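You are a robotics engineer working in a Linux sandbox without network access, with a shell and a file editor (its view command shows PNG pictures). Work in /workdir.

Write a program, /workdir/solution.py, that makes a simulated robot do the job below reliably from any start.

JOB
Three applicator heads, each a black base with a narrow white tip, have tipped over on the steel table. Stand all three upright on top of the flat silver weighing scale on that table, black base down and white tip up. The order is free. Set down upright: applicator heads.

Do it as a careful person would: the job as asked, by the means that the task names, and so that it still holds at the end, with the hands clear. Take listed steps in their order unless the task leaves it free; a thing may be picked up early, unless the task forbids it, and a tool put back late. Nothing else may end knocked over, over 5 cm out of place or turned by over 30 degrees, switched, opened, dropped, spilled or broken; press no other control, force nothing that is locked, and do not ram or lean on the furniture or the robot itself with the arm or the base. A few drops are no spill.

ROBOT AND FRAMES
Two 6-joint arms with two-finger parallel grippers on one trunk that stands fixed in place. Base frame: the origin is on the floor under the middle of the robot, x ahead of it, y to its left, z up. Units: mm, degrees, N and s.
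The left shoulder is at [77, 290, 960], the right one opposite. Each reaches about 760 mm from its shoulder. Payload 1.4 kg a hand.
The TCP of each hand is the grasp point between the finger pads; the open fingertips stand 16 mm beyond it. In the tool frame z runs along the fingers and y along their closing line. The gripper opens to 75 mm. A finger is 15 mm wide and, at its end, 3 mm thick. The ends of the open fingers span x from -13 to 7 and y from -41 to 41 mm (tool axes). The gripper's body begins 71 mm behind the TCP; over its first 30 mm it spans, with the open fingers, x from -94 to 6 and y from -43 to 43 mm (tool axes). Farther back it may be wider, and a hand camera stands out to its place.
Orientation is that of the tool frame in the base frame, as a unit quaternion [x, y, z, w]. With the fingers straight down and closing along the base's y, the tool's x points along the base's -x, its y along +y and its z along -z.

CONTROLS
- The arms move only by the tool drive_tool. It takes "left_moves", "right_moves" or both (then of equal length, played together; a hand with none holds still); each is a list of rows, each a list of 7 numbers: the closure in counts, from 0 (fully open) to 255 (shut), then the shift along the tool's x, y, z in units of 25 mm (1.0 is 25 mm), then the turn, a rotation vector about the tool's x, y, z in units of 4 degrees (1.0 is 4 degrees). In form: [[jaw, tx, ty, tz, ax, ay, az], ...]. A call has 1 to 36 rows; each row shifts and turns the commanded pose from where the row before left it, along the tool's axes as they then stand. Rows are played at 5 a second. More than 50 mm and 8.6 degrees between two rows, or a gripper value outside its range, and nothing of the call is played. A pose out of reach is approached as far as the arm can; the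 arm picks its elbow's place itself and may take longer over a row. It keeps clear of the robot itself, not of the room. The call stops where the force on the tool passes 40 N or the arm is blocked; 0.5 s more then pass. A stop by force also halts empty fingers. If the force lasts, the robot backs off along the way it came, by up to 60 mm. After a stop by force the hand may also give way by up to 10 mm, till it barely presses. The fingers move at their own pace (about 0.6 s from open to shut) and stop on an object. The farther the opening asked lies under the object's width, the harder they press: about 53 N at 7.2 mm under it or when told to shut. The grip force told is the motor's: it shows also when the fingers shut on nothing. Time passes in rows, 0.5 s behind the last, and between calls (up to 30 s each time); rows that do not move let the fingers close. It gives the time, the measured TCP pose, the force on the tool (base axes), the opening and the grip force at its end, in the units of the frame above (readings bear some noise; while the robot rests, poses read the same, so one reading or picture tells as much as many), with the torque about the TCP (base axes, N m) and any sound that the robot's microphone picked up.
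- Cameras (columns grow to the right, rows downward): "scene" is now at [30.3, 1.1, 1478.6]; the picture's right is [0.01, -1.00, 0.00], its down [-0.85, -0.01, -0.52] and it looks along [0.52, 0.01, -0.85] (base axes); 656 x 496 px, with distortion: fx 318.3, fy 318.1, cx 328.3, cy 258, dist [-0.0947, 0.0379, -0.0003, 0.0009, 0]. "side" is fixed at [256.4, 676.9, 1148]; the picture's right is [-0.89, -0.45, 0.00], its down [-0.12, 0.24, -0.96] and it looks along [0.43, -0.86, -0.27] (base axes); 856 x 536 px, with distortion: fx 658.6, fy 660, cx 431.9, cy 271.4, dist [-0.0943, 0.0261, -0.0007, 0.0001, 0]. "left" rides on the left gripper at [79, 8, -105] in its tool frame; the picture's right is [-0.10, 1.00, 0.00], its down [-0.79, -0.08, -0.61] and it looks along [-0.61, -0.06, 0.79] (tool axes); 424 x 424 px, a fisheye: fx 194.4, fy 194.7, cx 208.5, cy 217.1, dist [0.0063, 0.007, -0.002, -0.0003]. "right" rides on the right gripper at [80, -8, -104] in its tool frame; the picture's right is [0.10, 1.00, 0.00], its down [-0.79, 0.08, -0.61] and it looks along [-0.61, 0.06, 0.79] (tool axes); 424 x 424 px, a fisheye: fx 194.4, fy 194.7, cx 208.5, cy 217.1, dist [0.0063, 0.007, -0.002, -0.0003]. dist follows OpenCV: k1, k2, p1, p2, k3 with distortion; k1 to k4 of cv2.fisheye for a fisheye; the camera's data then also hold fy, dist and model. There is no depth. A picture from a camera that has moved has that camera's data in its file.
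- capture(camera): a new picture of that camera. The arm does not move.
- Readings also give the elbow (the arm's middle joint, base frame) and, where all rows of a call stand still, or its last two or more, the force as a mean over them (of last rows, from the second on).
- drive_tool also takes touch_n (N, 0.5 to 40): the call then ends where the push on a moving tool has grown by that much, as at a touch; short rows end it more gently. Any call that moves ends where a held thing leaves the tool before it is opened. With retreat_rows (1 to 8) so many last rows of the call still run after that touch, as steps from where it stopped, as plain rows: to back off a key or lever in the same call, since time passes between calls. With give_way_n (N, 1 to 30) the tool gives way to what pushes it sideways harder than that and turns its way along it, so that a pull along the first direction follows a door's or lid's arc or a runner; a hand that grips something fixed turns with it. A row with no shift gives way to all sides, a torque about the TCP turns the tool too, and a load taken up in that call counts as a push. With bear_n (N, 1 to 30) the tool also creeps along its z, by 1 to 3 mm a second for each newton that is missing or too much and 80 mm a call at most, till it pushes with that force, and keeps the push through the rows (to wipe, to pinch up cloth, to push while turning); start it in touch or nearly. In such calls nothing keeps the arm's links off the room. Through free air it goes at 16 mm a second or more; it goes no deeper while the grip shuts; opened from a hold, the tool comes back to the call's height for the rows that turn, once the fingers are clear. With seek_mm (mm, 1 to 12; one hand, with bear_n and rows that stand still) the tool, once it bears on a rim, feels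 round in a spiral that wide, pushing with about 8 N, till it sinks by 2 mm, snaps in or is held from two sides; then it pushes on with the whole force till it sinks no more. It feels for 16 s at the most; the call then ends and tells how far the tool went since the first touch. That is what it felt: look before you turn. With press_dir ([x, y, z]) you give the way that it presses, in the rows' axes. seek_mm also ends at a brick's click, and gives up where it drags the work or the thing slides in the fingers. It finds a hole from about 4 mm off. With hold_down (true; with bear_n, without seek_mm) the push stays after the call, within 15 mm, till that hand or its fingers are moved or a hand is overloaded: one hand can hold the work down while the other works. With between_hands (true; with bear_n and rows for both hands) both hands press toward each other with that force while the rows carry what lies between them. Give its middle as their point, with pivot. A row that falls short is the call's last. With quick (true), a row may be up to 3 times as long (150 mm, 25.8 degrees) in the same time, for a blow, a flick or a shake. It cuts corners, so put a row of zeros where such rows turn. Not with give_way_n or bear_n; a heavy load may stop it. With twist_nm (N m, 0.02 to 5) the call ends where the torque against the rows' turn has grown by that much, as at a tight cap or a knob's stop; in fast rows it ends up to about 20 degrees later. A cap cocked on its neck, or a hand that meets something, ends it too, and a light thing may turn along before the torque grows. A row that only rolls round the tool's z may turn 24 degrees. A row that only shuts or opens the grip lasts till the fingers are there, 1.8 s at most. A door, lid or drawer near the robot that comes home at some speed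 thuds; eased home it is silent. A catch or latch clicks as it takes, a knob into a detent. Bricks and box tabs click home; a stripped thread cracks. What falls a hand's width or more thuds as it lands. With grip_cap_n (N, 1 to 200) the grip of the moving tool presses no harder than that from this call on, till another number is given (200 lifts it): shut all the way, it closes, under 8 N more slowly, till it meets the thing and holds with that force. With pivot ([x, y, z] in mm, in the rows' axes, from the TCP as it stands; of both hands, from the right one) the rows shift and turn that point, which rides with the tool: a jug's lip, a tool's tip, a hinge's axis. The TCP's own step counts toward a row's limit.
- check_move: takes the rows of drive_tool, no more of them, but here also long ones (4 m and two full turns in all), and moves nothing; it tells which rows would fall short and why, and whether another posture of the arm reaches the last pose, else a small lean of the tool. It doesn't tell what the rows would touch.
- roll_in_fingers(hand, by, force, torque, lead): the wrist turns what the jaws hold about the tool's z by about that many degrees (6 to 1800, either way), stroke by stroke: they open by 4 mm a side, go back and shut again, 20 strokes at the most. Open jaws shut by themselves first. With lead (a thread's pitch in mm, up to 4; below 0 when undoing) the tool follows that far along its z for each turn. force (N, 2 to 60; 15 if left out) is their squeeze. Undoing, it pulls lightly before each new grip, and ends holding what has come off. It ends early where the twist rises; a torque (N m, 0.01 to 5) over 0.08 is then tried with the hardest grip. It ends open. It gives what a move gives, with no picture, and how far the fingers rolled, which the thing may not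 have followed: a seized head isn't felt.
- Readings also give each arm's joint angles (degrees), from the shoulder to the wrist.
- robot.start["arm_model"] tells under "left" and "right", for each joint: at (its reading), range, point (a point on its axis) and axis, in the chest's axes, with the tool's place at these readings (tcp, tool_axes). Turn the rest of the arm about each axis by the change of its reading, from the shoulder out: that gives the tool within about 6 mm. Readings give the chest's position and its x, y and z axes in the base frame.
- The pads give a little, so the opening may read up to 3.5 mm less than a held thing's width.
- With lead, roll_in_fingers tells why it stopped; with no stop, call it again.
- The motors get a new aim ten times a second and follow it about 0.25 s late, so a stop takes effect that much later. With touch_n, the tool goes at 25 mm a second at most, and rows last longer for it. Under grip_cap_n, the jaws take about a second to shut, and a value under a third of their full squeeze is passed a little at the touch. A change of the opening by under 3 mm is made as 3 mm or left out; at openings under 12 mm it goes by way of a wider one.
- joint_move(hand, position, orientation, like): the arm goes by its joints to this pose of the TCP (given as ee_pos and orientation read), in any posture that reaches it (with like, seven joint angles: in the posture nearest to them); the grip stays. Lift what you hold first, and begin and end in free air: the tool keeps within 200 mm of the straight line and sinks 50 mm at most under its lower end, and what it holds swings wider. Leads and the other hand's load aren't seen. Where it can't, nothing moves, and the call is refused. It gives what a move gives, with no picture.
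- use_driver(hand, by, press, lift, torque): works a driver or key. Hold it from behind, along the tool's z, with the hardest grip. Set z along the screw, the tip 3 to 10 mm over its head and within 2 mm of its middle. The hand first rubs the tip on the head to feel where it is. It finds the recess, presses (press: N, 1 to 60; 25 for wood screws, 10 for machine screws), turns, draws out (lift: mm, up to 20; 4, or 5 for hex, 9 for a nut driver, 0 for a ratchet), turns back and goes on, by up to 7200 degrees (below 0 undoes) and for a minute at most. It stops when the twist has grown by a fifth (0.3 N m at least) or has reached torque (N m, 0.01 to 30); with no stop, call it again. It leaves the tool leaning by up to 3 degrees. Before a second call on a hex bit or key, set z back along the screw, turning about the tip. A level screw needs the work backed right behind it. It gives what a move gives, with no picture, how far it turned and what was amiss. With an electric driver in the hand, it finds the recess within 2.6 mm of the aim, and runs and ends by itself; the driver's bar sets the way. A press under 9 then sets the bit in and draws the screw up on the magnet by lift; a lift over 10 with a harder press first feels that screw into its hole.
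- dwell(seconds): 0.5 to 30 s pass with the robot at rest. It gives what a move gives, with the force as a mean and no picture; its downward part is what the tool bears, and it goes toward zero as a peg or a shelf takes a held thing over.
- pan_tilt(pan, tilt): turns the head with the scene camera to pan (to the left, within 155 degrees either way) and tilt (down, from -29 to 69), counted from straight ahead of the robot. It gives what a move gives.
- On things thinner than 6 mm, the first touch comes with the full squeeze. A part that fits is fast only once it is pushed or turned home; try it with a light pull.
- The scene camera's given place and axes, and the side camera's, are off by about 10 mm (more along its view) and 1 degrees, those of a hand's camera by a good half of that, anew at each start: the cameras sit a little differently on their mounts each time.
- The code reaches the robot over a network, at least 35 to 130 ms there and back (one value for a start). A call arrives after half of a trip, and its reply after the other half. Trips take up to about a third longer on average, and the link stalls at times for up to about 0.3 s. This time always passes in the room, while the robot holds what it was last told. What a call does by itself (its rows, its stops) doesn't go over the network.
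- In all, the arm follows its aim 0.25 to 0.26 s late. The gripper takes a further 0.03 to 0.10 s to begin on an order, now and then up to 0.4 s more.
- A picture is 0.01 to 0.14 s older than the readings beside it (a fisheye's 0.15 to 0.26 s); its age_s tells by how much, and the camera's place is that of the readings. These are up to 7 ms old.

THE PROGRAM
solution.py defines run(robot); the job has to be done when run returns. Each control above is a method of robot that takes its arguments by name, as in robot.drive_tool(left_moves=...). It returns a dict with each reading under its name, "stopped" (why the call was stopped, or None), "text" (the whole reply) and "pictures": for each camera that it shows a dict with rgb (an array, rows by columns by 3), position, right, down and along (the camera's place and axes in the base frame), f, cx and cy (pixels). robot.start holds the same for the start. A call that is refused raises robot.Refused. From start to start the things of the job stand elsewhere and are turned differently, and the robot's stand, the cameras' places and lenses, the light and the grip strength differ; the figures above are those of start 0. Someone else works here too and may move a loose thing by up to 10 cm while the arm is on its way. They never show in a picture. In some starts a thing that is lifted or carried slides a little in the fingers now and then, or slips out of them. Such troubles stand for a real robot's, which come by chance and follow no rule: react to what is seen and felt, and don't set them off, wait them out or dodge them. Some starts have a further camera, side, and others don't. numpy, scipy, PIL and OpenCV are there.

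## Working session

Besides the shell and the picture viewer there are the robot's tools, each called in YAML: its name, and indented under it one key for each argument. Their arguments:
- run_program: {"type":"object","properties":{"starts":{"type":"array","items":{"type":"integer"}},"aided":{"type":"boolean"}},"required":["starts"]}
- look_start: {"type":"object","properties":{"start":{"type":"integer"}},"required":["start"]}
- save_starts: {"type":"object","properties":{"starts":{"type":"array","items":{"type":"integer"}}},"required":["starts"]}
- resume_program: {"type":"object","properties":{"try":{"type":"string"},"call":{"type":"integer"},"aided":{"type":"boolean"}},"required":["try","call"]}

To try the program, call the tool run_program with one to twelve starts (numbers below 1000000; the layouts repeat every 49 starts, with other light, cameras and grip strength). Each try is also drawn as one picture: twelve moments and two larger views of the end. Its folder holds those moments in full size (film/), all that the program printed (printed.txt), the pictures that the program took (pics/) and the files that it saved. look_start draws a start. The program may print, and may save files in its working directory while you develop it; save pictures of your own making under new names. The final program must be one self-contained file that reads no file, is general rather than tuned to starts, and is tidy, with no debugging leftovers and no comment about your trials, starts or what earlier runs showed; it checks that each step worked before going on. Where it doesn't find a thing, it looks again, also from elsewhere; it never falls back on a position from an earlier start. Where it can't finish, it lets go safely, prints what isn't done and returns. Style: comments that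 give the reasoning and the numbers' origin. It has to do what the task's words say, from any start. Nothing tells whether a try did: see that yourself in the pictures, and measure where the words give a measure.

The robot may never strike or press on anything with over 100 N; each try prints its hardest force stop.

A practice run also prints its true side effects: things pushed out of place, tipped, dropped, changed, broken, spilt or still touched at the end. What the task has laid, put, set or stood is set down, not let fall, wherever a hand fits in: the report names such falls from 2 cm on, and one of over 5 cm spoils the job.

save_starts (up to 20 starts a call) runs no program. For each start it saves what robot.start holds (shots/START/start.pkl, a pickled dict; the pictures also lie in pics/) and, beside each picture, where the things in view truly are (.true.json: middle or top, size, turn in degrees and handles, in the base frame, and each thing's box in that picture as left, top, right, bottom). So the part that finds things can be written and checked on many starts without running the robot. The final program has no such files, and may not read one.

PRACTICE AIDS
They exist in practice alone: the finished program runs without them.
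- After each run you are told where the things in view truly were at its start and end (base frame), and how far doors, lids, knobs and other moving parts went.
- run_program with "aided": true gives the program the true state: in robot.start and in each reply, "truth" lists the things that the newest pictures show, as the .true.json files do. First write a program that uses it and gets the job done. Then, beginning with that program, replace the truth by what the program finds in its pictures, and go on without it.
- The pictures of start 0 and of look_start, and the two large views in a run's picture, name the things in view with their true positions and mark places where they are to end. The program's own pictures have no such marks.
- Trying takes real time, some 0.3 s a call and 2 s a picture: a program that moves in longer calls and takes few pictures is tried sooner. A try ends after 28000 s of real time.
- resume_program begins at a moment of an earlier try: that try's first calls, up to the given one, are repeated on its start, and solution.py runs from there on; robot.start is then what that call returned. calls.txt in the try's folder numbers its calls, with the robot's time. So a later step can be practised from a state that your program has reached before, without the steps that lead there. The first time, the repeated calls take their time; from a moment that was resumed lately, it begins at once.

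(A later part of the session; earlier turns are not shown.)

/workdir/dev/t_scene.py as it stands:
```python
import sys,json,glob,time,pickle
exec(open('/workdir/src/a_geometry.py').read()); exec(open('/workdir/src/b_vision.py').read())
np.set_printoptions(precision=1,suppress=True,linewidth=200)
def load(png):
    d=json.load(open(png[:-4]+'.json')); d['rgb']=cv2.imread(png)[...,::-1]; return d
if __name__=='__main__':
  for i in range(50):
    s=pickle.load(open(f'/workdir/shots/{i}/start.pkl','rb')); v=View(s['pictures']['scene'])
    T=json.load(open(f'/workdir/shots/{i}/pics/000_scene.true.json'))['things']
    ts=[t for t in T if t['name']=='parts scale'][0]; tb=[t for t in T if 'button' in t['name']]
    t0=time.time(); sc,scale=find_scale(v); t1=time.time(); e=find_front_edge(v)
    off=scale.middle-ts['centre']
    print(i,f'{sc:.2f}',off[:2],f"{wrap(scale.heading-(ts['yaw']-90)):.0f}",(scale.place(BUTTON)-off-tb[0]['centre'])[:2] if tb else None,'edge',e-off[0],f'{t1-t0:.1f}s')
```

```bash
cd /workdir; cat src/d_arm.py; cat src/z_debug.py
```

```text
# -------------------------------------------------------------------- motion

# Friction holds each joint back by about this much, which comes to +-10 mm at the fingers.
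FRICTION = np.array([0.15, 0.9, 0.7, 0.55, 0.4, 0.33])
GRIP_N = 15     # ample for so light a thing, and too little to flick it away


class Arm:
    """One arm with its hand camera. Poses are those read; what it sees is placed by them too."""

    def __init__(self, robot, hand):
        self.robot, self.hand = robot, hand
        self.read(robot.start)
        self.aim = self.p, self.R   # rows are steps from the pose last commanded
        self.aim_known = True
        self.jaw = 0.0
        self.lead_up, self.lead_down = FRICTION.copy(), -FRICTION
        picture = robot.start["pictures"].get(hand) or self.capture()
        self.mount = calibrate_mount(View(picture).moved(self.R.T, -self.R.T @ self.p), self.opening)

    def read(self, reply):
        self.p = np.array(reply[self.hand + "_ee_pos"], float)
        self.R = Rotation.from_quat(reply[self.hand + "_orientation"]).as_matrix()
        self.q = inverse(self.hand, self.p, self.R)[0]
        self.opening = reply[self.hand + "_grip_width"]

    def joints(self, p, R):
        return np.clip(inverse(self.hand, p, R)[0], JOINT_MIN + 2, JOINT_MAX - 2)

    def capture(self):
        return self.robot.capture(camera=self.hand)["pictures"][self.hand]

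    def tool_view(self):
        """A new picture, in tool axes."""
        view = View(self.capture())
        view.p, view.R = self.mount.p, self.mount.R
        view.hide_hand(self.opening)
        return view

    def view(self):
        return self.tool_view().moved(self.R, self.p)

    def play(self, poses):
        """Command a list of poses, a row each; steps over the limit for a row are split."""
        rows, aims = [], []
        p0, R0 = self.aim
        for p1, R1 in poses:
            turn = rotvec(R0.T @ R1)
            n = int(max(norm(p1 - p0) / 48, norm(turn) / 8.4)) + 1
            shift, step = (p1 - p0) / n, rot(turn / n)
            for _ in range(n):
                rows.append([self.jaw, *map(float, R0.T @ shift / 25), *map(float, turn / n / 4)])
                p0, R0 = p0 + shift, R0 @ step
                aims.append((p0, R0))
        for i in range(0, len(rows), 36):
            reply = self.robot.drive_tool(**{self.hand + "_moves": rows[i:i + 36]}, grip_cap_n=GRIP_N)
            self.read(reply)
            self.aim = aims[i:i + 36][-1]
            if reply["stopped"]:
                self.aim, self.aim_known = (self.p, self.R), False
                raise Setback(f"the {self.hand} arm stopped: {reply['stopped']}")

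    def follow(self, path, step, learn=True):
        """Play a finely sampled joint path at up to step mm a row, easing in and out.

        Each joint is commanded ahead of its path by its friction. After a move in free
        air that lead is set to what the joint did lag.
        """
        p, R = forward(self.hand, path)
        turns = norm(rotvec(np.swapaxes(R[:-1], 1, 2) @ R[1:]))
        rows = np.r_[0, np.cumsum(np.maximum(norm(np.diff(p, axis=0)) / step, turns / 7) + 1e-9)]
        t = np.linspace(0, 1, int(1.4 * rows[-1]) + 3)
        t = (0.35 * t + 0.65 * (1 - np.cos(np.pi * t)) / 2) * rows[-1]
        path = np.stack([np.interp(t, rows, joint) for joint in path.T], 1)
        lead = inverse(self.hand, *self.aim)[0] - self.q
        aims = []
        for q, dq in zip(path[1:], np.diff(path, axis=0)):
            lead = lead + np.minimum(np.abs(dq) / 0.08, 1) * (np.where(dq > 0, self.lead_up, self.lead_down) - lead)
            aims.append(forward(self.hand, q + lead))
        self.play(aims + aims[-1:])
        if learn:
            lag, last = np.clip(path[-1] + lead - self.q, -2.5, 2.5), path[-1] - path[-min(len(path), 5)]
            self.lead_up += 0.6 * (last > 0.4) * (lag - self.lead_up)
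            self.lead_down += 0.6 * (last < -0.4) * (lag - self.lead_down)

    def line(self, p, R, step=10, learn=True, start=None):
        """Go straight to a pose, from where the hand is or, in touch, from the last goal."""
        p0, R0 = (self.p, self.R) if start is None else (start, R)
        f = np.linspace(0, 1, 20)[:, None]
        self.follow(self.joints(p0 + f * (p - p0), rot(f * rotvec(R @ R0.T)) @ R0), step, learn)

    def travel(self, p, R, ground, load=None):
        """Swing by the joints to a pose, no higher than is needed to pass 18 mm over all things."""
        points = hand_points(max(self.opening, 75 * (1 - self.jaw / 255)))
        points = points if load is None else np.vstack([points, load])
        f = np.linspace(0, 1, 80)
        way, axes = forward(self.hand, self.q + f[:, None] * (self.joints(p, R) - self.q))
        ends = way[[0, -1]]
        way[:, 2] = np.interp(f, [0, 1], ends[:, 2])
        z = way[:, 2] + np.maximum(18 - ground.clearance(way, axes, points), 0)
        z = (z - 250 * np.abs(f - f[:, None])).max(1)       # ramps instead of steps
        way[:, 2] = np.minimum(np.maximum.accumulate(z), np.maximum.accumulate(z[::-1])[::-1])
        path = self.joints(np.vstack([ends[0], way, ends[1]]), axes[np.r_[0, :len(f), -1]])
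        self.follow(path, 40 if load is None else 25)

    def reset_aim(self):
        """A stop leaves the commanded pose unknown; a joint move, in free air, sets it anew."""
        p, R = self.p + 5 * UP, self.R
        self.read(self.robot.joint_move(hand=self.hand, position=p.tolist(),
                                        orientation=Rotation.from_matrix(R).as_quat().tolist()))
        self.aim, self.aim_known = (p, R), True
        self.lead_up, self.lead_down = FRICTION.copy(), -FRICTION

    def set_jaw(self, opening):
        """The opening for the rows to come."""
        self.jaw = 255 * (1 - opening / 75)

    def grip(self, opening):
        """Shut (which takes a second under the cap on the force) or open, and stay in place."""
        self.set_jaw(opening)
        self.play([self.aim] * (4 if opening else 7))

    def ease(self):
        """Stop pressing: aimed at where it is, the arm is held there by its friction."""
        self.play([(self.p, self.R)] * 2)

    def touch_down(self, p, R, above, below):
        """Lower in small steps past a pose till the hand lags; True if it met something.

        The arm gives by 3 mm a newton, so this presses with 3 N at most.
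        """
        goal = p + above * UP
        self.line(goal, R)
        lag = min(self.p[2] - goal[2], 2)
        while goal[2] > p[2] - below:
            self.line(goal - 4 * UP, R, 5, learn=False, start=goal)
            goal = goal - 4 * UP
            if self.p[2] - goal[2] > lag + 5:
                self.ease()
                return True
        return False




# ---- development logging
import pickle as _pk, time as _time
np.set_printoptions(precision=1, suppress=True, linewidth=220)
_S = dict(t=0, truth=None, snaps=[], n=0, setbacks=0)
_MAX_SETBACKS = 4
def _truth():
    return [(t['centre'], t['yaw'], t['tilt']) for t in _S['truth'] or [] if t['name'] == 'applicator head']
class _Robot:
    def __init__(s, robot): s._r = robot; s.start = robot.start; s.Refused = robot.Refused
    def __getattr__(s, name):
        f = getattr(s._r, name)
        def call(**kw):
            r = f(**kw); _S['n'] += 1
            _S['t'] = r.get('t', _S['t'])
            if r.get('pictures'): _S['truth'] = r.get('truth')
            if r.get('stopped') or name == 'joint_move': print('   STOP', r['text'][:600])
            _S['last'] = r
            return r
        return call
def _log(*a): print(f"[{_S['n']:3d} {_S['t']:5.0f}]", *a)
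def _h(h): return f"{h.spot} h{wrap(h.heading):.0f}{' STANDING' if h.standing else ''}"
def _wrap(owner, name, after=None, before=None):
    f = getattr(owner, name) if owner else globals()[name]
    def g(*a, **k):
        if before: before(*a, **k)
        r = f(*a, **k)
        if after: after(r, *a, **k)
        return r
    setattr(owner, name, g) if owner else globals().__setitem__(name, g)
def _moved(r, s, p, R, *a, **k):
    _log('     err', s.p - p, rotvec(s.R @ R.T), 'at', s.p, f'D{inverse(s.hand, s.p, s.R)[1]:.0f} w{s.opening:.1f}', 'F', np.array(_S['last'][s.hand + '_contact_force']))
_wrap(Arm, 'line', _moved); _wrap(Arm, 'travel', _moved)
_wrap(Arm, 'grip', lambda r, s, w: _log('   grip', round(w), '->', s.opening))
_wrap(Arm, 'touch_down', lambda r, s, p, *a: _log('   touch', r, s.p - p))
def _view(r, s):
    _S['snaps'].append(dict(n=_S['n'], hand=s.hand, p=s.p, R=s.R, w=s.opening, mount=(s.mount.p, s.mount.R), truth=_S['truth'], fits=[]))
_wrap(Arm, 'tool_view', _view)
def _fit(r, view, guess, *a, **k):
    if view.fisheye:
        h = r[1]
        _S['snaps'][-1]['fits'].append(dict(score=r[0], head=(h.spot, h.heading, h.standing, h.lean), guess=(guess.spot, guess.heading, guess.standing), cam=(view.p, view.R)))
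        _pk.dump(_S['snaps'], open('snaps.pkl', 'wb'))
        _log(f'   fit {r[0]:.2f}', _h(h), 'd', h.spot - guess.spot, 'lean', np.array(h.lean), _truth() or '')
_wrap(None, 'match_head', _fit)
_wrap(None, 'find_scale', lambda r, view, *a: _log(f"   scale {a[1:2]} {r[0]:.2f}", r[1].middle[:2], f'{wrap(r[1].heading):.0f}'))
_wrap(Job, 'take_survey', lambda r, s: s.survey and _log('SURVEY edge', s.survey.edge, [_h(h) + ' DONE' * (h in s.survey.done) for h in s.survey.heads], _truth() or ''))
_wrap(Job, 'inspect', lambda r, s, arm, seen: _log('  inspected', arm.hand, _h(r), 'offset', s.offset(arm.hand)))
def _g(g): return f"w{g.width} tilt{np.degrees(np.arccos(-g.R[2, 2])):.0f} cost{g.cost:.0f}"
_wrap(Job, 'stand', before=lambda s, arm, seen, h, g: _log('STAND', arm.hand, _g(g)))
_wrap(Job, 'fetch', before=lambda s, arm, seen, h, g, goal: _log('FETCH', arm.hand, _g(g), '->', _h(goal)))
_wrap(Job, 'drag', before=lambda s, arm, seen, h, g, way: _log('DRAG', arm.hand, _g(g), way))
_wrap(Job, 'come_down', lambda r, s, arm, h, g, *a: _log('  in place, miss', (arm.p - g.pose(r)[0]) @ about(2, r.heading)))
_wrap(Planner, 'set_up', lambda r, s, load, *a: r and _log('  spot', r[0], f'az{np.degrees(np.arctan2(r[2][1, 2], r[2][0, 2])):.0f} tilt{np.degrees(np.arccos(-r[2][2, 2])):.0f} of {load.upright():.0f} inset{s.survey.scale.inset(r[0] - s.offset):.0f}'))
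def _count(*a): _S['setbacks'] += 1
_wrap(Job, 'recover', before=_count)
_choose = Job.choose
Job.choose = lambda s: _choose(s) if _S['setbacks'] < _MAX_SETBACKS else None
_run = run
def run(robot):
    _run(_Robot(robot))
    _log('end')
```

```bash
cd /workdir; cat src/e_job.py
```

```text
# ------------------------------------------------------------------- the job

MOVES = ("stand", "fetch", "drag")      # from the one that takes a head farthest
CLEAR_VIEW = 0.66       # in clear view the scale scores over 0.8, and other places under 0.6


class Job:
    def __init__(self, robot):
        self.robot = robot
        self.arms = {hand: Arm(robot, hand) for hand in SIDE}
        self.offsets = {}       # for each arm: where it finds a thing, less where the scene camera does
        self.gaze = None
        self.survey = None
        self.stood = []         # (spot, leeway) of heads that a hand camera has seen standing
        self.attempts = []      # (head, hand, move); one that worked left the head lying otherwise
        self.put_back = None    # the hand's pose where it took what it holds

    def offset(self, hand):
        return self.offsets.get(hand, next(iter(self.offsets.values()), np.zeros(3)))

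    def planner(self, hand, seen):
        return Planner(hand, self.survey, self.offset(hand), seen)

    def ground(self, arm, without=None):
        """The map for swings, with 18 mm to spare for the arm's lag."""
        return Ground(self.survey, self.offset(arm.hand), 18, without)

    def tried(self, head, hand, move):
        return sum(head.is_like(before) and (hand, move) == (by, made) for before, by, made in self.attempts)

    # Looking

    def scene_view(self, gaze=None):
        if gaze and gaze != self.gaze:
            self.robot.pan_tilt(pan=gaze[0], tilt=gaze[1])
            self.gaze = gaze
        return View(self.robot.capture(camera="scene")["pictures"]["scene"])

    def park(self, arm):
        """Hand up and out to the side, clear of the table and of the scene camera's view."""
        p, R = np.array([300.0, 430.0 * SIDE[arm.hand], 970.0]), tool(20 * SIDE[arm.hand], 20)
        arm.set_jaw(0)      # shut fingers hide the least from the hand camera
        if self.survey:
            arm.travel(p, R, self.ground(arm))
        else:
            arm.line(p, R, 40)
        if not arm.aim_known:
            arm.reset_aim()

    def take_survey(self):
        """Find scale and heads. Where one is missing, look again with the head turned, then with the hands."""
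        surveys = []
        for gaze in ((0, 48), (15, 52), (-15, 44), (0, 48)):
            view = self.scene_view(gaze)
            score, scale = find_scale(view)
            if score > CLEAR_VIEW:
                edge = find_front_edge(view)
                heads = find_heads(view, scale, edge)
                surveys.append((Survey(scale, edge, find_clutter(view, scale, edge, heads), heads, []), view))
                if len(heads) == HEADS:
                    break
        if not surveys:
            raise Setback("the scale is not in view")
        self.survey, view = surveys[-1]
        for arm in self.arms.values():
            if len(self.survey.heads) < HEADS:
                self.search(arm)
        self.confirm(view)

    def search(self, arm):
        """Add to the survey the heads that a hand camera finds from above the table's front."""
        survey = self.survey
        p = np.array([survey.edge, 200.0 * SIDE[arm.hand], TABLE + 170])
        arm.travel(p, tool(bearing(arm.hand, p), 5), self.ground(arm))
        view = arm.view().moved(np.eye(3), -self.offset(arm.hand))
        self.park(arm)
        for head in find_heads(view, survey.scale, survey.edge):
            if len(survey.heads) < HEADS and all(norm(head.spot - other.spot) > 45 for other in survey.heads):
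                survey.heads.append(head)

    def confirm(self, view):
        """Mark as done the heads that were seen standing and have not stirred since.

        From afar, a head that lies with its tip away looks much like one that stands.
        """
        survey = self.survey
        for spot, leeway in self.stood:
            near = min(survey.heads, key=lambda head: norm(head.spot - spot), default=None)
            if near and near not in survey.done and norm(near.spot - spot) < leeway + 15:
                score, head = match_head(view, Head(np.r_[near.spot[:2], SCALE_TOP], 0.0, standing=True), 18, 90)
                if score > 0.7 and norm(head.spot - spot) < leeway and survey.on_platter(head):
                    survey.heads[survey.heads.index(near)] = head
                    survey.done.append(head)
        self.stood = [(head.spot, 4) for head in survey.done]

    def note_standing(self, arm, head, seen):
        """Enter a head that stands on the platter in the survey; a hand's view of it is good to 25 mm."""
        head = head.shifted(-self.offset(arm.hand))
        head.spot[2] = SCALE_TOP
        self.survey.heads[self.survey.heads.index(seen)] = head
        self.stood.append((head.spot, 25))

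    def go_to_look(self, arm, spot):
        """Put the hand short of a spot and beside it, so that both cameras see it."""
        p = spot + [-55, 85 * SIDE[arm.hand], 80]
        poses = [tool(bearing(arm.hand, p), tilt) for tilt in range(20, 56, 5)]
        R = next((R for R in poses if inverse(arm.hand, p, R)[1] < 495), poses[-1])
        arm.travel(p, R, self.ground(arm))

    def inspect(self, arm, seen):
        """Measure a surveyed head in the arm's frame, and with it the two frames' offset."""
        spot = seen.spot + self.offset(arm.hand)
        self.go_to_look(arm, spot)
        score, head = identify_head(arm.view(), spot, 24 if arm.hand in self.offsets else 48)
        if score < 0.6:
            raise Setback("the hand camera does not find the head")
        # The offset holds only if nobody has moved the head since the survey.
        view = self.scene_view()
        if match_head(view, seen, 6, 0)[0] > 0.7:
            if head.standing == seen.standing:
                self.offsets[arm.hand] = head.spot - seen.spot
        elif self.tried(seen, arm.hand, "look") < 2:
            raise Setback("the head has been moved")
        self.follow_scale(view)
        return head

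    def follow_scale(self, view):
        """Follow the scale if someone has moved it; False if it seems to have, but too much is hidden."""
        scale = self.survey.scale
        stay = find_scale(view, scale.middle, 6, scale.heading)[0]
        score, scale = find_scale(view, scale.middle, 130)
        if score > max(stay + 0.08, CLEAR_VIEW):
            self.survey.scale = scale
        return not stay + 0.08 < score <= CLEAR_VIEW

    # Moves

    def come_down(self, arm, head, grip, ground, height):
        """Bring the hand to a height over its pose at a head, looking and correcting on the way."""
        arm.set_jaw(grip.opening)
        p, R = grip.pose(head)
        arm.travel(p + 50 * UP, R, ground)
        for attempt in range(7):
            score, head = match_head(arm.view(), head, 15 if attempt else 24, 15)
            if score < 0.55:
                raise Setback("the head is not where it was")
            p, R = grip.pose(head)
            if norm(forward(arm.hand, arm.joints(p, R))[0] - p) > 3:
                raise Setback("the head is out of reach that way")
            miss = arm.p - p
            # Shutting centres the head along the closing line; across it the pads are narrow.
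            across = np.cross(R[:, 1], UP)
            off = max(abs(dot(miss, across)) / 2.5, abs(dot(miss, np.cross(across, UP))) / 4) / (1 + attempt / 8)
            # A hand that is tilted a little more than it reads meets the table some millimetres early.
            if off < 1 and miss[2] < height + 3 + attempt:
                return head
            if miss[2] < 12:        # fingertips on the table would stick: hop
                arm.line(arm.p + 10 * UP, R)
            if miss[2] > 35 or off > 2:
                arm.line(p + max(22, height) * UP, R)
            else:
                arm.line(p + (height + 7) * UP, R)
                arm.line(p + (height - 2) * UP, R, 5, learn=False)
        raise Setback("the fingers do not get into place")

    def pick(self, arm, head, grip, ground):
        """Take a head and lift it just off the table."""
        head = self.come_down(arm, head, grip, ground, 0)
        arm.grip(0)
        self.put_back = arm.p, arm.R
        self.check_grip(arm, grip)
        load = Load(head, arm.p, arm.R)
        arm.line(arm.p + 18 * UP, arm.R)
        self.check_grip(arm, grip)
        return load

    def check_grip(self, arm, grip):
        """The pads give by up to 3.5 mm, and the neck is 3 mm slimmer than the ring."""
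        if not grip.width - 6.5 < arm.opening < grip.width + 4:
            raise Setback(f"the head is not in the fingers as it should be (opening {arm.opening:.0f} mm)")

    def look_at_load(self, arm, load):
        """Measure a head in the fingers, where it may have slid or tipped."""
        score, head = match_head(arm.tool_view().moved(load.R, load.p), load.head, 9, 0, pitch=10)
        return replace(load, head=head) if score > 0.7 else load

    def let_go(self, arm):
        """Open by 10 mm a side and draw the fingers back and up."""
        arm.grip(min(arm.opening + 20, 75))
        self.put_back = None
        arm.line(arm.p + 45 * UP - 30 * arm.R[:, 2], arm.R, 14)

    def stand(self, arm, seen, head, grip):
        later_hands = [self.hands_for(other)[0] for other in self.to_do() if other is not seen]

        def plan(load):
            found = self.planner(arm.hand, seen).set_up(load, later_hands)
            if not found:
                raise Setback("no free spot on the scale is in reach")
            return found

        def carry(height):
            spot, p, R = plan(load)
            arm.travel(p + height * UP, R, self.ground(arm, seen), load.points())
            self.check_grip(arm, grip)
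            return spot, p, R

        plan(grip.load(head))
        load = self.pick(arm, head, grip, self.ground(arm, seen))
        self.follow_scale(self.scene_view())
        carry(26)
        if not self.follow_scale(self.scene_view()):       # get the hand out of the way and see
            arm.travel(load.p + 20 * UP, load.R, self.ground(arm, seen), load.points())
            self.follow_scale(self.scene_view())
            carry(26)
        load = self.look_at_load(arm, load)
        spot, p, R = carry(20)
        if not arm.touch_down(p, R, 12, 20):
            raise Setback("the scale is not under the head")
        self.check_grip(arm, grip)
        self.let_go(arm)
        score, stood = identify_head(arm.view(), spot, 21)
        if score < 0.55 or not stood.standing:
            raise Setback("the head was not seen to stay upright")
        self.note_standing(arm, stood, seen)

    def fetch(self, arm, seen, head, grip, goal):
        ground = self.ground(arm, seen)
        load = self.pick(arm, head, grip, ground)
        p, R = grip.pose(goal.shifted(load.head.spot - head.spot))     # the close look is the better one
        arm.travel(p + 20 * UP, R, ground, load.points())
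        self.check_grip(arm, grip)
        if not arm.touch_down(p, R, 8, 24):
            raise Setback("the table is not under the head")
        self.let_go(arm)

    def drag(self, arm, seen, head, grip, way):
        p, R = grip.pose(self.come_down(arm, head, grip, self.ground(arm, seen), 20))
        pressed = p - 15 * UP       # about 5 N; and if the finger misses, it just meets the table
        arm.line(pressed, R, 6, learn=False)
        arm.line(pressed + way, R, 9, learn=False, start=pressed)
        arm.line(p + way + 45 * UP, R, 14, start=pressed + way)

    def advance(self, arm, seen):
        """Look at a head and make the best move; one that has failed twice here comes last."""
        self.attempts.append((seen, arm.hand, "look"))
        head = self.inspect(arm, seen)
        if head.standing and self.survey.on_platter(head.shifted(-self.offset(arm.hand))):
            return self.note_standing(arm, head, seen)
        planner = self.planner(arm.hand, seen)
        for move in sorted(MOVES, key=lambda move: self.tried(seen, arm.hand, move) // 2):
            self.attempts.append((seen, arm.hand, move))
            plan = getattr(planner, move)(head)
            if plan:
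                return getattr(self, move)(arm, seen, head, *plan)
        raise Setback("this arm has no way to move the head")

    def recover(self, arm):
        """Set down whatever is still held where it was taken, and get the fingers clear."""
        put_back, self.put_back = self.put_back, None
        if put_back and arm.opening > 8:
            p, R = put_back
            if norm(arm.p - p) > 3:
                if norm(arm.p - p) > 25:
                    arm.travel(p + 28 * UP, R, self.ground(arm), np.array([[0, 0, 25.0]]))
                arm.touch_down(p, R, 20, 24)
            self.let_go(arm)
        else:
            arm.line(arm.p + 35 * UP, arm.R)

    # What to do next

    def hands_for(self, head):
        """Both hands, that of the head's side first."""
        return ("left", "right") if head.spot[1] > 30 else ("right", "left")

    def to_do(self):
        """The nearer head of a side goes first: the hand passes over its place to the farther."""
        return sorted((head for head in self.survey.heads if head not in self.survey.done),
                      key=lambda head: (self.hands_for(head)[0] == "left", head.spot[0]))

    def choose(self):
        """The next head and the arm that has the best move for it, or None if all has been tried."""
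        for patience in (2, 4):
            for head in self.to_do():
                hands = [hand for hand in self.hands_for(head) if self.tried(head, hand, "look") < 2 * patience]
                planners = [self.planner(hand, head) for hand in hands]
                for move in MOVES:
                    for planner in planners:
                        if (self.tried(head, planner.hand, move) < patience
                                and getattr(planner, move)(head.shifted(planner.offset))):
                            return self.arms[planner.hand], head
                # Seen from close by, there may be a way after all, or nothing left to do.
                if hands and self.tried(head, hands[0], "look") < patience / 2:
                    return self.arms[hands[0]], head
        return None

    def safely(self, action, *arguments):
        """Carry out an action; False if it did not work out."""
        try:
            action(*arguments)
            return True
        except (Setback, self.robot.Refused) as setback:
            print(f"Setback: {setback}.")
            return False

    def work(self):
        for arm in self.arms.values():
            self.safely(self.park, arm)
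        for _ in range(40):     # three moves a head are the most that a smooth run needs
            choice = self.safely(self.take_survey) and self.choose()
            if not choice:
                return
            arm, head = choice
            if not self.safely(self.advance, arm, head):
                self.safely(self.recover, arm) or self.safely(self.let_go, arm)
            self.safely(self.park, arm) or self.safely(self.park, arm)
        self.safely(self.take_survey)


def run(robot):
    job = Job(robot)
    job.work()
    done = len(job.survey.done) if job.survey else 0
    if done == HEADS:
        print("All three heads stand upright on the scale.")
    else:
        print(f"Not done: {HEADS - done} of the {HEADS} heads could not be stood upright on the scale.")
```

```bash
cd /workdir; cat dev/t_plan.py; echo -----; cat dev/t8.py; echo ----; cat dev/log.sh; cat dev/show.py; nproc; ls runs
```

```text
from t_scene import *
for f in 'c_plan d_arm e_job'.split(): exec(open(f'/workdir/src/{f}.py').read())
def layout(i):
    T=json.load(open(f'/workdir/shots/{i}/pics/000_scene.true.json'))['things']
    ts=[t for t in T if t['name']=='parts scale'][0]
    hs=sorted([t['centre'] for t in T if t['name']=='applicator head'])
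    dx,dy=hs[0][0]-600,hs[0][1]+132
    cl=(MAP_POINTS[...,0]>552+dx)&(MAP_POINTS[...,1]<-250+dy)
    return Survey(Scale(np.r_[ts['centre'][:2],818.],ts['yaw']-90),486+dx,cl,[Head(np.r_[h[:2],800.],-90.) for h in hs],[])
def desc(hand,p,R):
    q,D=inverse(hand,p,R); return f"tilt{np.degrees(np.arccos(-R[2,2])):.0f} D{D:.0f} roll{q[5]:.0f}"
class A:
    def __init__(s,h): s.hand=h
def solve(S,out=print):
    J=Job.__new__(Job); J.arms={h:A(h) for h in SIDE}; J.offsets={}; J.survey=S; J.attempts=[]; seq=''
    for rnd in range(16):
        c=J.choose()
        if not c: break
        hand,h=c[0].hand,c[1]; P=J.planner(hand,h); k=S.heads.index(h); J.attempts.append((h,hand,'look'))
        for move in sorted(MOVES,key=lambda m:J.tried(h,hand,m)//2):
            J.attempts.append((h,hand,move)); plan=getattr(P,move)(h)
            if plan: break
        if not plan: out('   NO PLAN',hand,h); seq+='?'; continue
        g=plan[0]; seq+=move[0] if hand=='right' else move[0].upper()
        if move=='stand':
            r=P.set_up(g.load(h),[J.hands_for(x)[0] for x in J.to_do() if x is not h])
            if r is None: out('   NO SPOT'); seq+='!'; continue
            out('  ',hand,'stand',h.spot[:2],g.cost,desc(hand,*g.pose(h)),'->',r[0][:2],f'inset{S.scale.inset(r[0]):.0f}',desc(hand,r[1],r[2])); S.heads[k]=Head(r[0],np.degrees(np.arctan2(r[2][1,2],r[2][0,2])),True); S.done.append(S.heads[k])
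        elif move=='fetch':
            t=plan[1]; out('  ',hand,'fetch',h.spot[:2],g.width,desc(hand,*g.pose(h)),'->',t.spot[:2],wrap(t.heading),desc(hand,*g.pose(t))); S.heads[k]=t
        else:
            v=plan[1]; out('  ',hand,'drag',h.spot[:2],desc(hand,*g.pose(h)),v[:2]); S.heads[k]=h.shifted(v)
    return len(S.done),seq
if __name__=='__main__':
  for i in (map(int,sys.argv[1:]) if sys.argv[1:] else range(49)):
    S=layout(i); t0=time.time(); r=solve(S,print if sys.argv[1:] else lambda *a:None); print('==',i,S.scale.middle[:2],S.scale.heading,r,f'{time.time()-t0:.1f}s')
-----
from t_plan import *
def case(run,idx,off,head):
    d=glob.glob(f'/workdir/runs/{run}*')[0]
    fs=sorted(glob.glob(d+'/pics/*scene.png'),key=lambda f:int(f.split('/')[-1].split('_')[0]))
    v=View(load(fs[idx])); sc=find_scale(v)[1]; e=find_front_edge(v); hs=find_heads(v,sc,e); S=Survey(sc,e,find_clutter(v,sc,e,hs),hs,[h for h in hs if h.standing])
    seen=[h for h in hs if not h.standing][0]
    P=Planner('right',S,np.array(off),seen)
    print(run,sc,e)
    for name,G in (('stand',STAND_GRIPS),('fetch',FETCH_GRIPS)):
        for g in G:
            p,R=g.pose(head); q,D=inverse('right',p,R); room=np.minimum(q-JOINT_MIN,JOINT_MAX-q).min()
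            if D<515 and room>0: print(name,g.width,desc('right',p,R),f'room{room:.0f} clear {P.tight.clearance(p,R,hand_points(g.opening)):.1f}',P.grip_cost(g,head.spot,head.heading))
    x,y,h=grid(P.edge+np.arange(16,170,12.),-np.arange(-40,420,15.),np.arange(0,360,10.)); sp=np.c_[x,y,np.full(len(x),P.table)]
    c=P.grip_cost(STAND_GRIPS[0],sp,h); ok=np.isfinite(c)
    for xx in np.unique(x[ok]):
        m=ok&(x==xx); print(xx,{int(hh):(y[m&(h==hh)].min(),y[m&(h==hh)].max()) for hh in np.unique(h[m])})
    img=np.clip((P.tight.z-795)*8,0,255).astype(np.uint8)[::-1,::-1]; return img
np.set_printoptions(legacy='1.25')
a=case('009_start994',-1,[-6.5,-17.7,-5.8],Head(np.array([575.7,-90,794.2]),-65.))
b=case('009_start1022',-1,[-6.6,6.5,-6.2],Head(np.array([596.5,-88.7,793.8]),-94.))
cv2.imwrite('/tmp/m.png',np.hstack([a,b]))
----
#!/bin/sh
# log.sh RUN [all]
d=$(ls -d /workdir/runs/$1*)
if [ -n "$2" ]; then sed 's/\[(\[.*$//' $d/printed.txt | cut -c1-170
else sed 's/\[(\[.*$//' $d/printed.txt | grep -v '     err\|  scale \|  grip ' | cut -c1-170; fi
from t_scene import *
import os
def snaps(run):
    d=glob.glob(f'/workdir/runs/{run}*')[0]
    S=pickle.load(open(f'{d}/snaps.pkl','rb'))
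    files=sorted((f for f in os.listdir(f'{d}/pics') if f.endswith('.png') and not f.startswith('000') and ('left' in f or 'right' in f)),key=lambda f:int(f.split('_')[0]))
    out={}
    if len(S)!=len(files): print('count',len(S),len(files))
    for s,f in zip(S,files): s['file']=f"{d}/pics/{f}"; out[s['n']]=s
    return out
def view_of(s,k=0):
    v=View(load(s['file'])); v.p,v.R=s['mount']; v.hide_hand(s['w']); v.p,v.R=s['fits'][k]['cam']; return v
def tile(v,head,txt,size=130,k=3,draw=True):
    P,n,pol=head_outline(v,head,2.0); uv=v.project(head.place(P)); m=np.round(uv.mean(0))
    img=(255*(v.rgb[...,::-1]/255.)**0.6).astype(np.uint8)
    a=cv2.resize(cv2.getRectSubPix(img,(size+1,size+1),tuple(m)),None,fx=k,fy=k,interpolation=cv2.INTER_CUBIC)
    if draw:
        for u,vis in zip(uv,v.visible(uv)): cv2.circle(a,tuple(np.round((u-m+size/2)*k+(k-1)/2).astype(int).tolist()),1 if vis else 0,(0,0,255) if vis else (255,0,0),-1)
    cv2.putText(a,txt,(3,12),0,0.45,(0,255,255)); return a
def sheet(ims,cols=4):
    while len(ims)%cols: ims.append(np.zeros_like(ims[0]))
    cv2.imwrite('/tmp/m.png',np.vstack([np.hstack(ims[i:i+cols]) for i in range(0,len(ims),cols)]))
if __name__=='__main__':
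    S=snaps(sys.argv[1]); ims=[]
    for n in map(int,sys.argv[2:]):
        s=S[n]
        for k,f in enumerate(s['fits'][:2]): ims.append(tile(view_of(s,k),Head(*f['head']),f"{n} {f['score']:.2f}"))
    sheet(ims)
2
004_start0
005_start0
006_start14
007_start0
008_start0
009_start1010
009_start1022
009_start981
009_start994
```

```bash
cd /workdir; dev/log.sh 009_start994 | cut -c1-220 | tail -70
```

```text
[ 29    59]   spot [657.1  70.3 813.8] az17 tilt58 of 67 inset50
[ 32    67]    fit 0.90 [592.8 -84.3 801.6] h-98 d [ 0.3 -1.2 -1.3] lean [2.6 0.3] 
[ 32    67]   spot [645.8  78.8 813.8] az3 tilt66 of 69 inset60
[ 39    77]    touch True [2.2 0.4 5.1]
[ 42    81]    fit 0.93 [664.8  79.2 814.1] h-9 d [19.   0.4  0.3] lean [ 2.9 -0.3] 
[ 42    81]    fit 0.85 [647.4  82.  817.8] h5 STANDING d [1.6 3.2 3.9] lean [ 1.1 -1.5] 
[ 44    87] SURVEY edge 548.0 ['[762.1 -54.3 800. ] h-88', '[690.4 267.  800. ] h-85', '[654.6 105.6 818. ] h-5 STANDING DONE'] 
[ 46    94]    fit 0.86 [757.8 -74.6 797.4] h-87 d [ 4.2 -0.3  1.6] lean [-2.5  1. ] 
[ 46    94]    fit 0.57 [750.2 -60.5 804.4] h-78 STANDING d [-3.3 13.8  8.6] lean [ 2.9 -0.1] 
[ 47    94]   inspected right [757.8 -74.6 797.4] h-87 offset [ -4.3 -20.4  -2.6]
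[ 47    94] DRAG right w0.0 tilt60 cost0 [-154.1    5.7   -0. ]
[ 49   100]    fit 0.78 [756.1 -82.9 797.7] h-88 d [-1.7 -8.3  0.3] lean [-1.1 -0.9] 
[ 51   102]    fit 0.83 [755.8 -85.3 798. ] h-90 d [-0.3 -2.4  0.3] lean [ 1.3 -0.1] 
[ 51   102]   in place, miss [-2.2  0.9 23.5]
[ 56   118] SURVEY edge 548.0 ['[615.  -50.6 800. ] h-70', '[690.5 266.9 800. ] h-85', '[654.7 105.5 818. ] h-5 STANDING DONE'] 
[ 58   124]    fit 0.92 [608.4 -68.4 794. ] h-70 d [-2.3  2.6 -3.4] lean [-0.4  0.5] 
[ 58   124]    fit 0.53 [613.  -43.3 787.8] h-74 STANDING d [ 2.3 27.7 -9.6] lean [2.8 0.1] 
[ 59   124]   inspected right [608.4 -68.4 794. ] h-70 offset [ -6.6 -17.8  -6. ]
[ 59   124] DRAG right w0.0 tilt42 cost0 [-19.  -17.7  -0. ]
[ 61   128]    fit 0.92 [607.5 -75.3 800.2] h-71 d [-0.9 -6.9  6.1] lean [0.6 0.7] 
[ 63   130]    fit 0.86 [606.6 -76.6 800.1] h-71 d [-1.  -1.4 -0. ] lean [-0.   0.7] 
[ 63   130]   in place, miss [-2.2  1.7 22.8]
[ 68   142] SURVEY edge 548.0 ['[582.2 -72.2 800. ] h-66', '[690.4 266.8 800. ] h-85', '[654.7 105.5 818. ] h-6 STANDING DONE'] 
[ 70   148]    fit 0.93 [574.9 -90.3 794.5] h-65 d [-0.6 -0.3  0.5] lean [-0.7  0.8] 
[ 70   148]    fit 0.52 [578.7 -66.8 789. ] h-73 STANDING d [ 3.2 23.2 -5.1] lean [3.2 0.2] 
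[ 71   148]   inspected right [574.9 -90.3 794.5] h-65 offset [ -7.2 -18.1  -5.5]
Setback: this arm has no way to move the head.
[ 74   154] SURVEY edge 548.0 ['[582.1 -72.2 800. ] h-65', '[690.5 266.8 800. ] h-85', '[654.6 105.4 818. ] h-5 STANDING DONE'] 
[ 76   160]    fit 0.97 [685.7 236.9 803.8] h-91 d [  2.5 -11.8   9.3] lean [-0.7 -0.7] 
[ 76   160]    fit 0.56 [666.5 260.7 822.9] h-88 STANDING d [-16.8  11.9  28.4] lean [-1.9  1.4] 
[ 77   160]   inspected left [685.7 236.9 803.8] h-91 offset [ -4.7 -29.9   3.8]
[ 77   160] DRAG left w0.0 tilt42 cost0 [-82.5   8.3  -0. ]
[ 79   166]    fit 0.93 [684.2 233.4 810.9] h-91 d [-1.6 -3.6  7.1] lean [-0.6 -0.9] 
[ 81   168]    fit 0.84 [682.9 232.7 810.4] h-91 d [-1.3 -0.7 -0.5] lean [-0.5 -1.4] 
[ 84   171]    fit 0.81 [683.  232.6 810.2] h-91 d [ 0.1 -0.1 -0.1] lean [-0.7 -1.5] 
[ 84   171]   in place, miss [-0.3  0.1 20.1]
[ 89   185] SURVEY edge 548.0 ['[582.2 -72.2 800. ] h-66', '[600.3 276.9 800. ] h-94', '[654.6 105.5 818. ] h-5 STANDING DONE'] 
[ 91   190]    fit 0.99 [594.9 250.3 801.5] h-96 d [-0.7  3.3 -2.3] lean [ 0.1 -0.2] 
[ 91   190]    fit 0.54 [579.8 271.6 823.5] h-98 STANDING d [-15.8  24.6  19.7] lean [-0.   1.3] 
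[ 92   190]   inspected left [594.9 250.3 801.5] h-96 offset [ -5.4 -26.5   1.5]
[ 92   190] FETCH left w43.7 tilt25 cost12 -> [606.6 320.  801.5] h-110
[ 94   193]    fit 0.96 [595.8 247.9 805.3] h-96 d [ 0.9 -2.4  3.8] lean [0.8 0.1] 
[ 96   195]    fit 0.97 [594.1 246.3 804.5] h-96 d [-1.7 -1.6 -0.8] lean [0.3 0.4] 
[ 99   198]    fit 0.85 [593.8 245.9 804.6] h-96 d [-0.3 -0.3  0.1] lean [0.2 0.2] 
[ 99   198]   in place, miss [-1.3  0.5  0.2]
[108   213]    touch True [ 0.6 -0.4  0.2]
[112   220] SURVEY edge 546.0 ['[582.1 -72.2 800. ] h-66', '[610.1 344.2 800. ] h-107', '[654.8 105.6 818. ] h-6 STANDING DONE'] 
[114   225]    fit 0.98 [606.6 317.6 798.7] h-109 d [ 1.9  0.  -2.7] lean [0.7 0.3] 
[114   225]    fit 0.57 [620.9 326.8 794. ] h50 STANDING d [16.2  9.2 -7.5] lean [ 2.5 -0.1] 
[115   225]   inspected left [606.6 317.6 798.7] h-109 offset [ -3.5 -26.5  -1.3]
[115   225] STAND left w30.6 tilt35 cost0
[115   225]   spot [602.9 126.2 816.7] az-18 tilt62 of 65 inset50
[117   232]    fit 0.92 [604.3 311.9 807.4] h-110 d [-2.4 -5.8  8.7] lean [ 1.5 -0.1] 
[119   234]    fit 0.93 [603.2 311.1 807.6] h-111 d [-1.1 -0.8  0.1] lean [ 1.5 -0.1] 
[122   237]    fit 0.89 [602.2 312.8 805.8] h-111 d [-1.   1.8 -1.8] lean [ 2.  -0.1] 
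[122   237]   in place, miss [0.1 0.7 2.3]
[125   243]   spot [602.9 126.2 816.7] az-18 tilt63 of 66 inset50
[128   250]    fit 0.97 [603.5 311.5 805.6] h-113 d [ 1.3 -1.3 -0.2] lean [ 2.1 -0.1] 
[128   250]   spot [602.9 126.2 816.7] az-18 tilt63 of 66 inset50
[133   256]    touch True [ 3.7 -0.6 14.1]
[136   260]    fit 0.66 [614.1 114.9 826.4] h-124 d [ 11.2 -11.3   9.6] lean [-0.7  0.6] 
[136   260]    fit 0.81 [609.  127.1 832.2] h-15 STANDING d [ 6.1  0.9 15.5] lean [-0.4 -1.1] 
[138   265] SURVEY edge 548.0 ['[582.1 -72.2 800. ] h-66', '[654.8 105.5 818. ] h-5 STANDING DONE', '[617.7 157.4 818. ] h-19 STANDING DONE'] 
[140   270]    fit 0.94 [575.7 -90.  794.2] h-65 d [ 0.8  0.3 -0.2] lean [-0.7  0.6] 
[140   270]    fit 0.55 [581.1 -64.9 786.8] h-75 STANDING d [ 6.2 25.4 -7.7] lean [4.2 0.4] 
[141   270]   inspected right [575.7 -90.  794.2] h-65 offset [ -6.5 -17.7  -5.8]
Setback: this arm has no way to move the head.
[144   277] SURVEY edge 548.0 ['[582.1 -72.3 800. ] h-65', '[654.7 105.4 818. ] h-6 STANDING DONE', '[617.7 157.4 818. ] h-18 STANDING DONE'] 
Not done: 1 of the 3 heads could not be stood upright on the scale.
[144   277] end
```

```bash
cd /workdir/dev; cat t_scene.py | head -30; python3 t8.py 2>&1 | cut -c1-260; ls ../runs/009_start994 ../runs/009_start994/film
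```

```text
import sys,json,glob,time,pickle
exec(open('/workdir/src/a_geometry.py').read()); exec(open('/workdir/src/b_vision.py').read())
np.set_printoptions(precision=1,suppress=True,linewidth=200)
def load(png):
    d=json.load(open(png[:-4]+'.json')); d['rgb']=cv2.imread(png)[...,::-1]; return d
if __name__=='__main__':
  for i in range(50):
    s=pickle.load(open(f'/workdir/shots/{i}/start.pkl','rb')); v=View(s['pictures']['scene'])
    T=json.load(open(f'/workdir/shots/{i}/pics/000_scene.true.json'))['things']
    ts=[t for t in T if t['name']=='parts scale'][0]; tb=[t for t in T if 'button' in t['name']]
    t0=time.time(); sc,scale=find_scale(v); t1=time.time(); e=find_front_edge(v)
    off=scale.middle-ts['centre']
    print(i,f'{sc:.2f}',off[:2],f"{wrap(scale.heading-(ts['yaw']-90)):.0f}",(scale.place(BUTTON)-off-tb[0]['centre'])[:2] if tb else None,'edge',e-off[0],f'{t1-t0:.1f}s')
009_start994 Scale(middle=array([670.7, 126.4, 818. ]), heading=8.0) 548.0
fetch 43.7 tilt21 D504 roll-3 room33 clear -0.7 [inf]
fetch 43.7 tilt25 D482 roll-2 room47 clear -0.7 [15.4]
fetch 43.7 tilt30 D461 roll-2 room59 clear -0.7 [15.]
fetch 43.7 tilt34 D443 roll-1 room67 clear -0.7 [17.6]
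557.5 {110: (-200.0, -185.0), 120: (-185.0, -140.0), 130: (-185.0, -80.0), 140: (-125.0, -50.0), 250: (-215.0, -200.0), 260: (-110.0, -110.0), 270: (-65.0, -20.0)}
569.5 {120: (-170.0, -155.0), 130: (-170.0, -95.0), 140: (-125.0, -50.0), 270: (-65.0, -20.0)}
581.5 {120: (-170.0, -170.0), 130: (-170.0, -110.0), 140: (-110.0, -80.0)}
593.5 {130: (-170.0, -125.0), 140: (-110.0, -95.0)}
605.5 {140: (-95.0, -95.0)}
009_start1022 Scale(middle=array([649.5,  75.6, 818. ]), heading=263.0) 550.0
stand 30.6 tilt35 D504 roll106 room12 clear -16.5 [inf]
stand 30.6 tilt35 D491 roll111 room7 clear -16.5 [inf]
stand 30.6 tilt35 D479 roll116 room2 clear -16.5 [inf]
stand 30.6 tilt32 D507 roll106 room12 clear -10.7 [inf]
stand 30.6 tilt32 D495 roll111 room7 clear -10.7 [inf]
stand 30.6 tilt32 D483 roll116 room2 clear -10.7 [inf]
fetch 30.6 tilt25 D515 roll107 room11 clear 1.4 [inf]
fetch 30.6 tilt40 D496 roll-53 room42 clear 0.0 [12.6]
fetch 43.7 tilt25 D497 roll25 room42 clear -0.7 [19.]
fetch 43.7 tilt30 D477 roll25 room54 clear -0.7 [16.8]
fetch 43.7 tilt34 D462 roll25 room62 clear -0.7 [17.6]
559.4 {110: (-200.0, -185.0), 120: (-200.0, -155.0), 130: (-200.0, -125.0), 140: (-125.0, -110.0), 250: (-215.0, -200.0), 260: (-125.0, -110.0), 270: (-65.0, -65.0)}
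571.4 {120: (-170.0, -155.0), 130: (-185.0, -140.0), 270: (-65.0, -65.0)}
583.4 {120: (-170.0, -170.0), 130: (-185.0, -140.0)}
595.4 {130: (-185.0, -140.0)}
607.4 {130: (-155.0, -155.0)}
../runs/009_start994:
calls.txt
film
film.png
pics
printed.txt
snaps.pkl
solution.py

../runs/009_start994/film:
00_0s.png
01_16s.png
02_42s.png
03_59s.png
04_79s.png
05_110s.png
06_124s.png
07_161s.png
08_191s.png
09_226s.png
10_271s.png
11_277s.png
```

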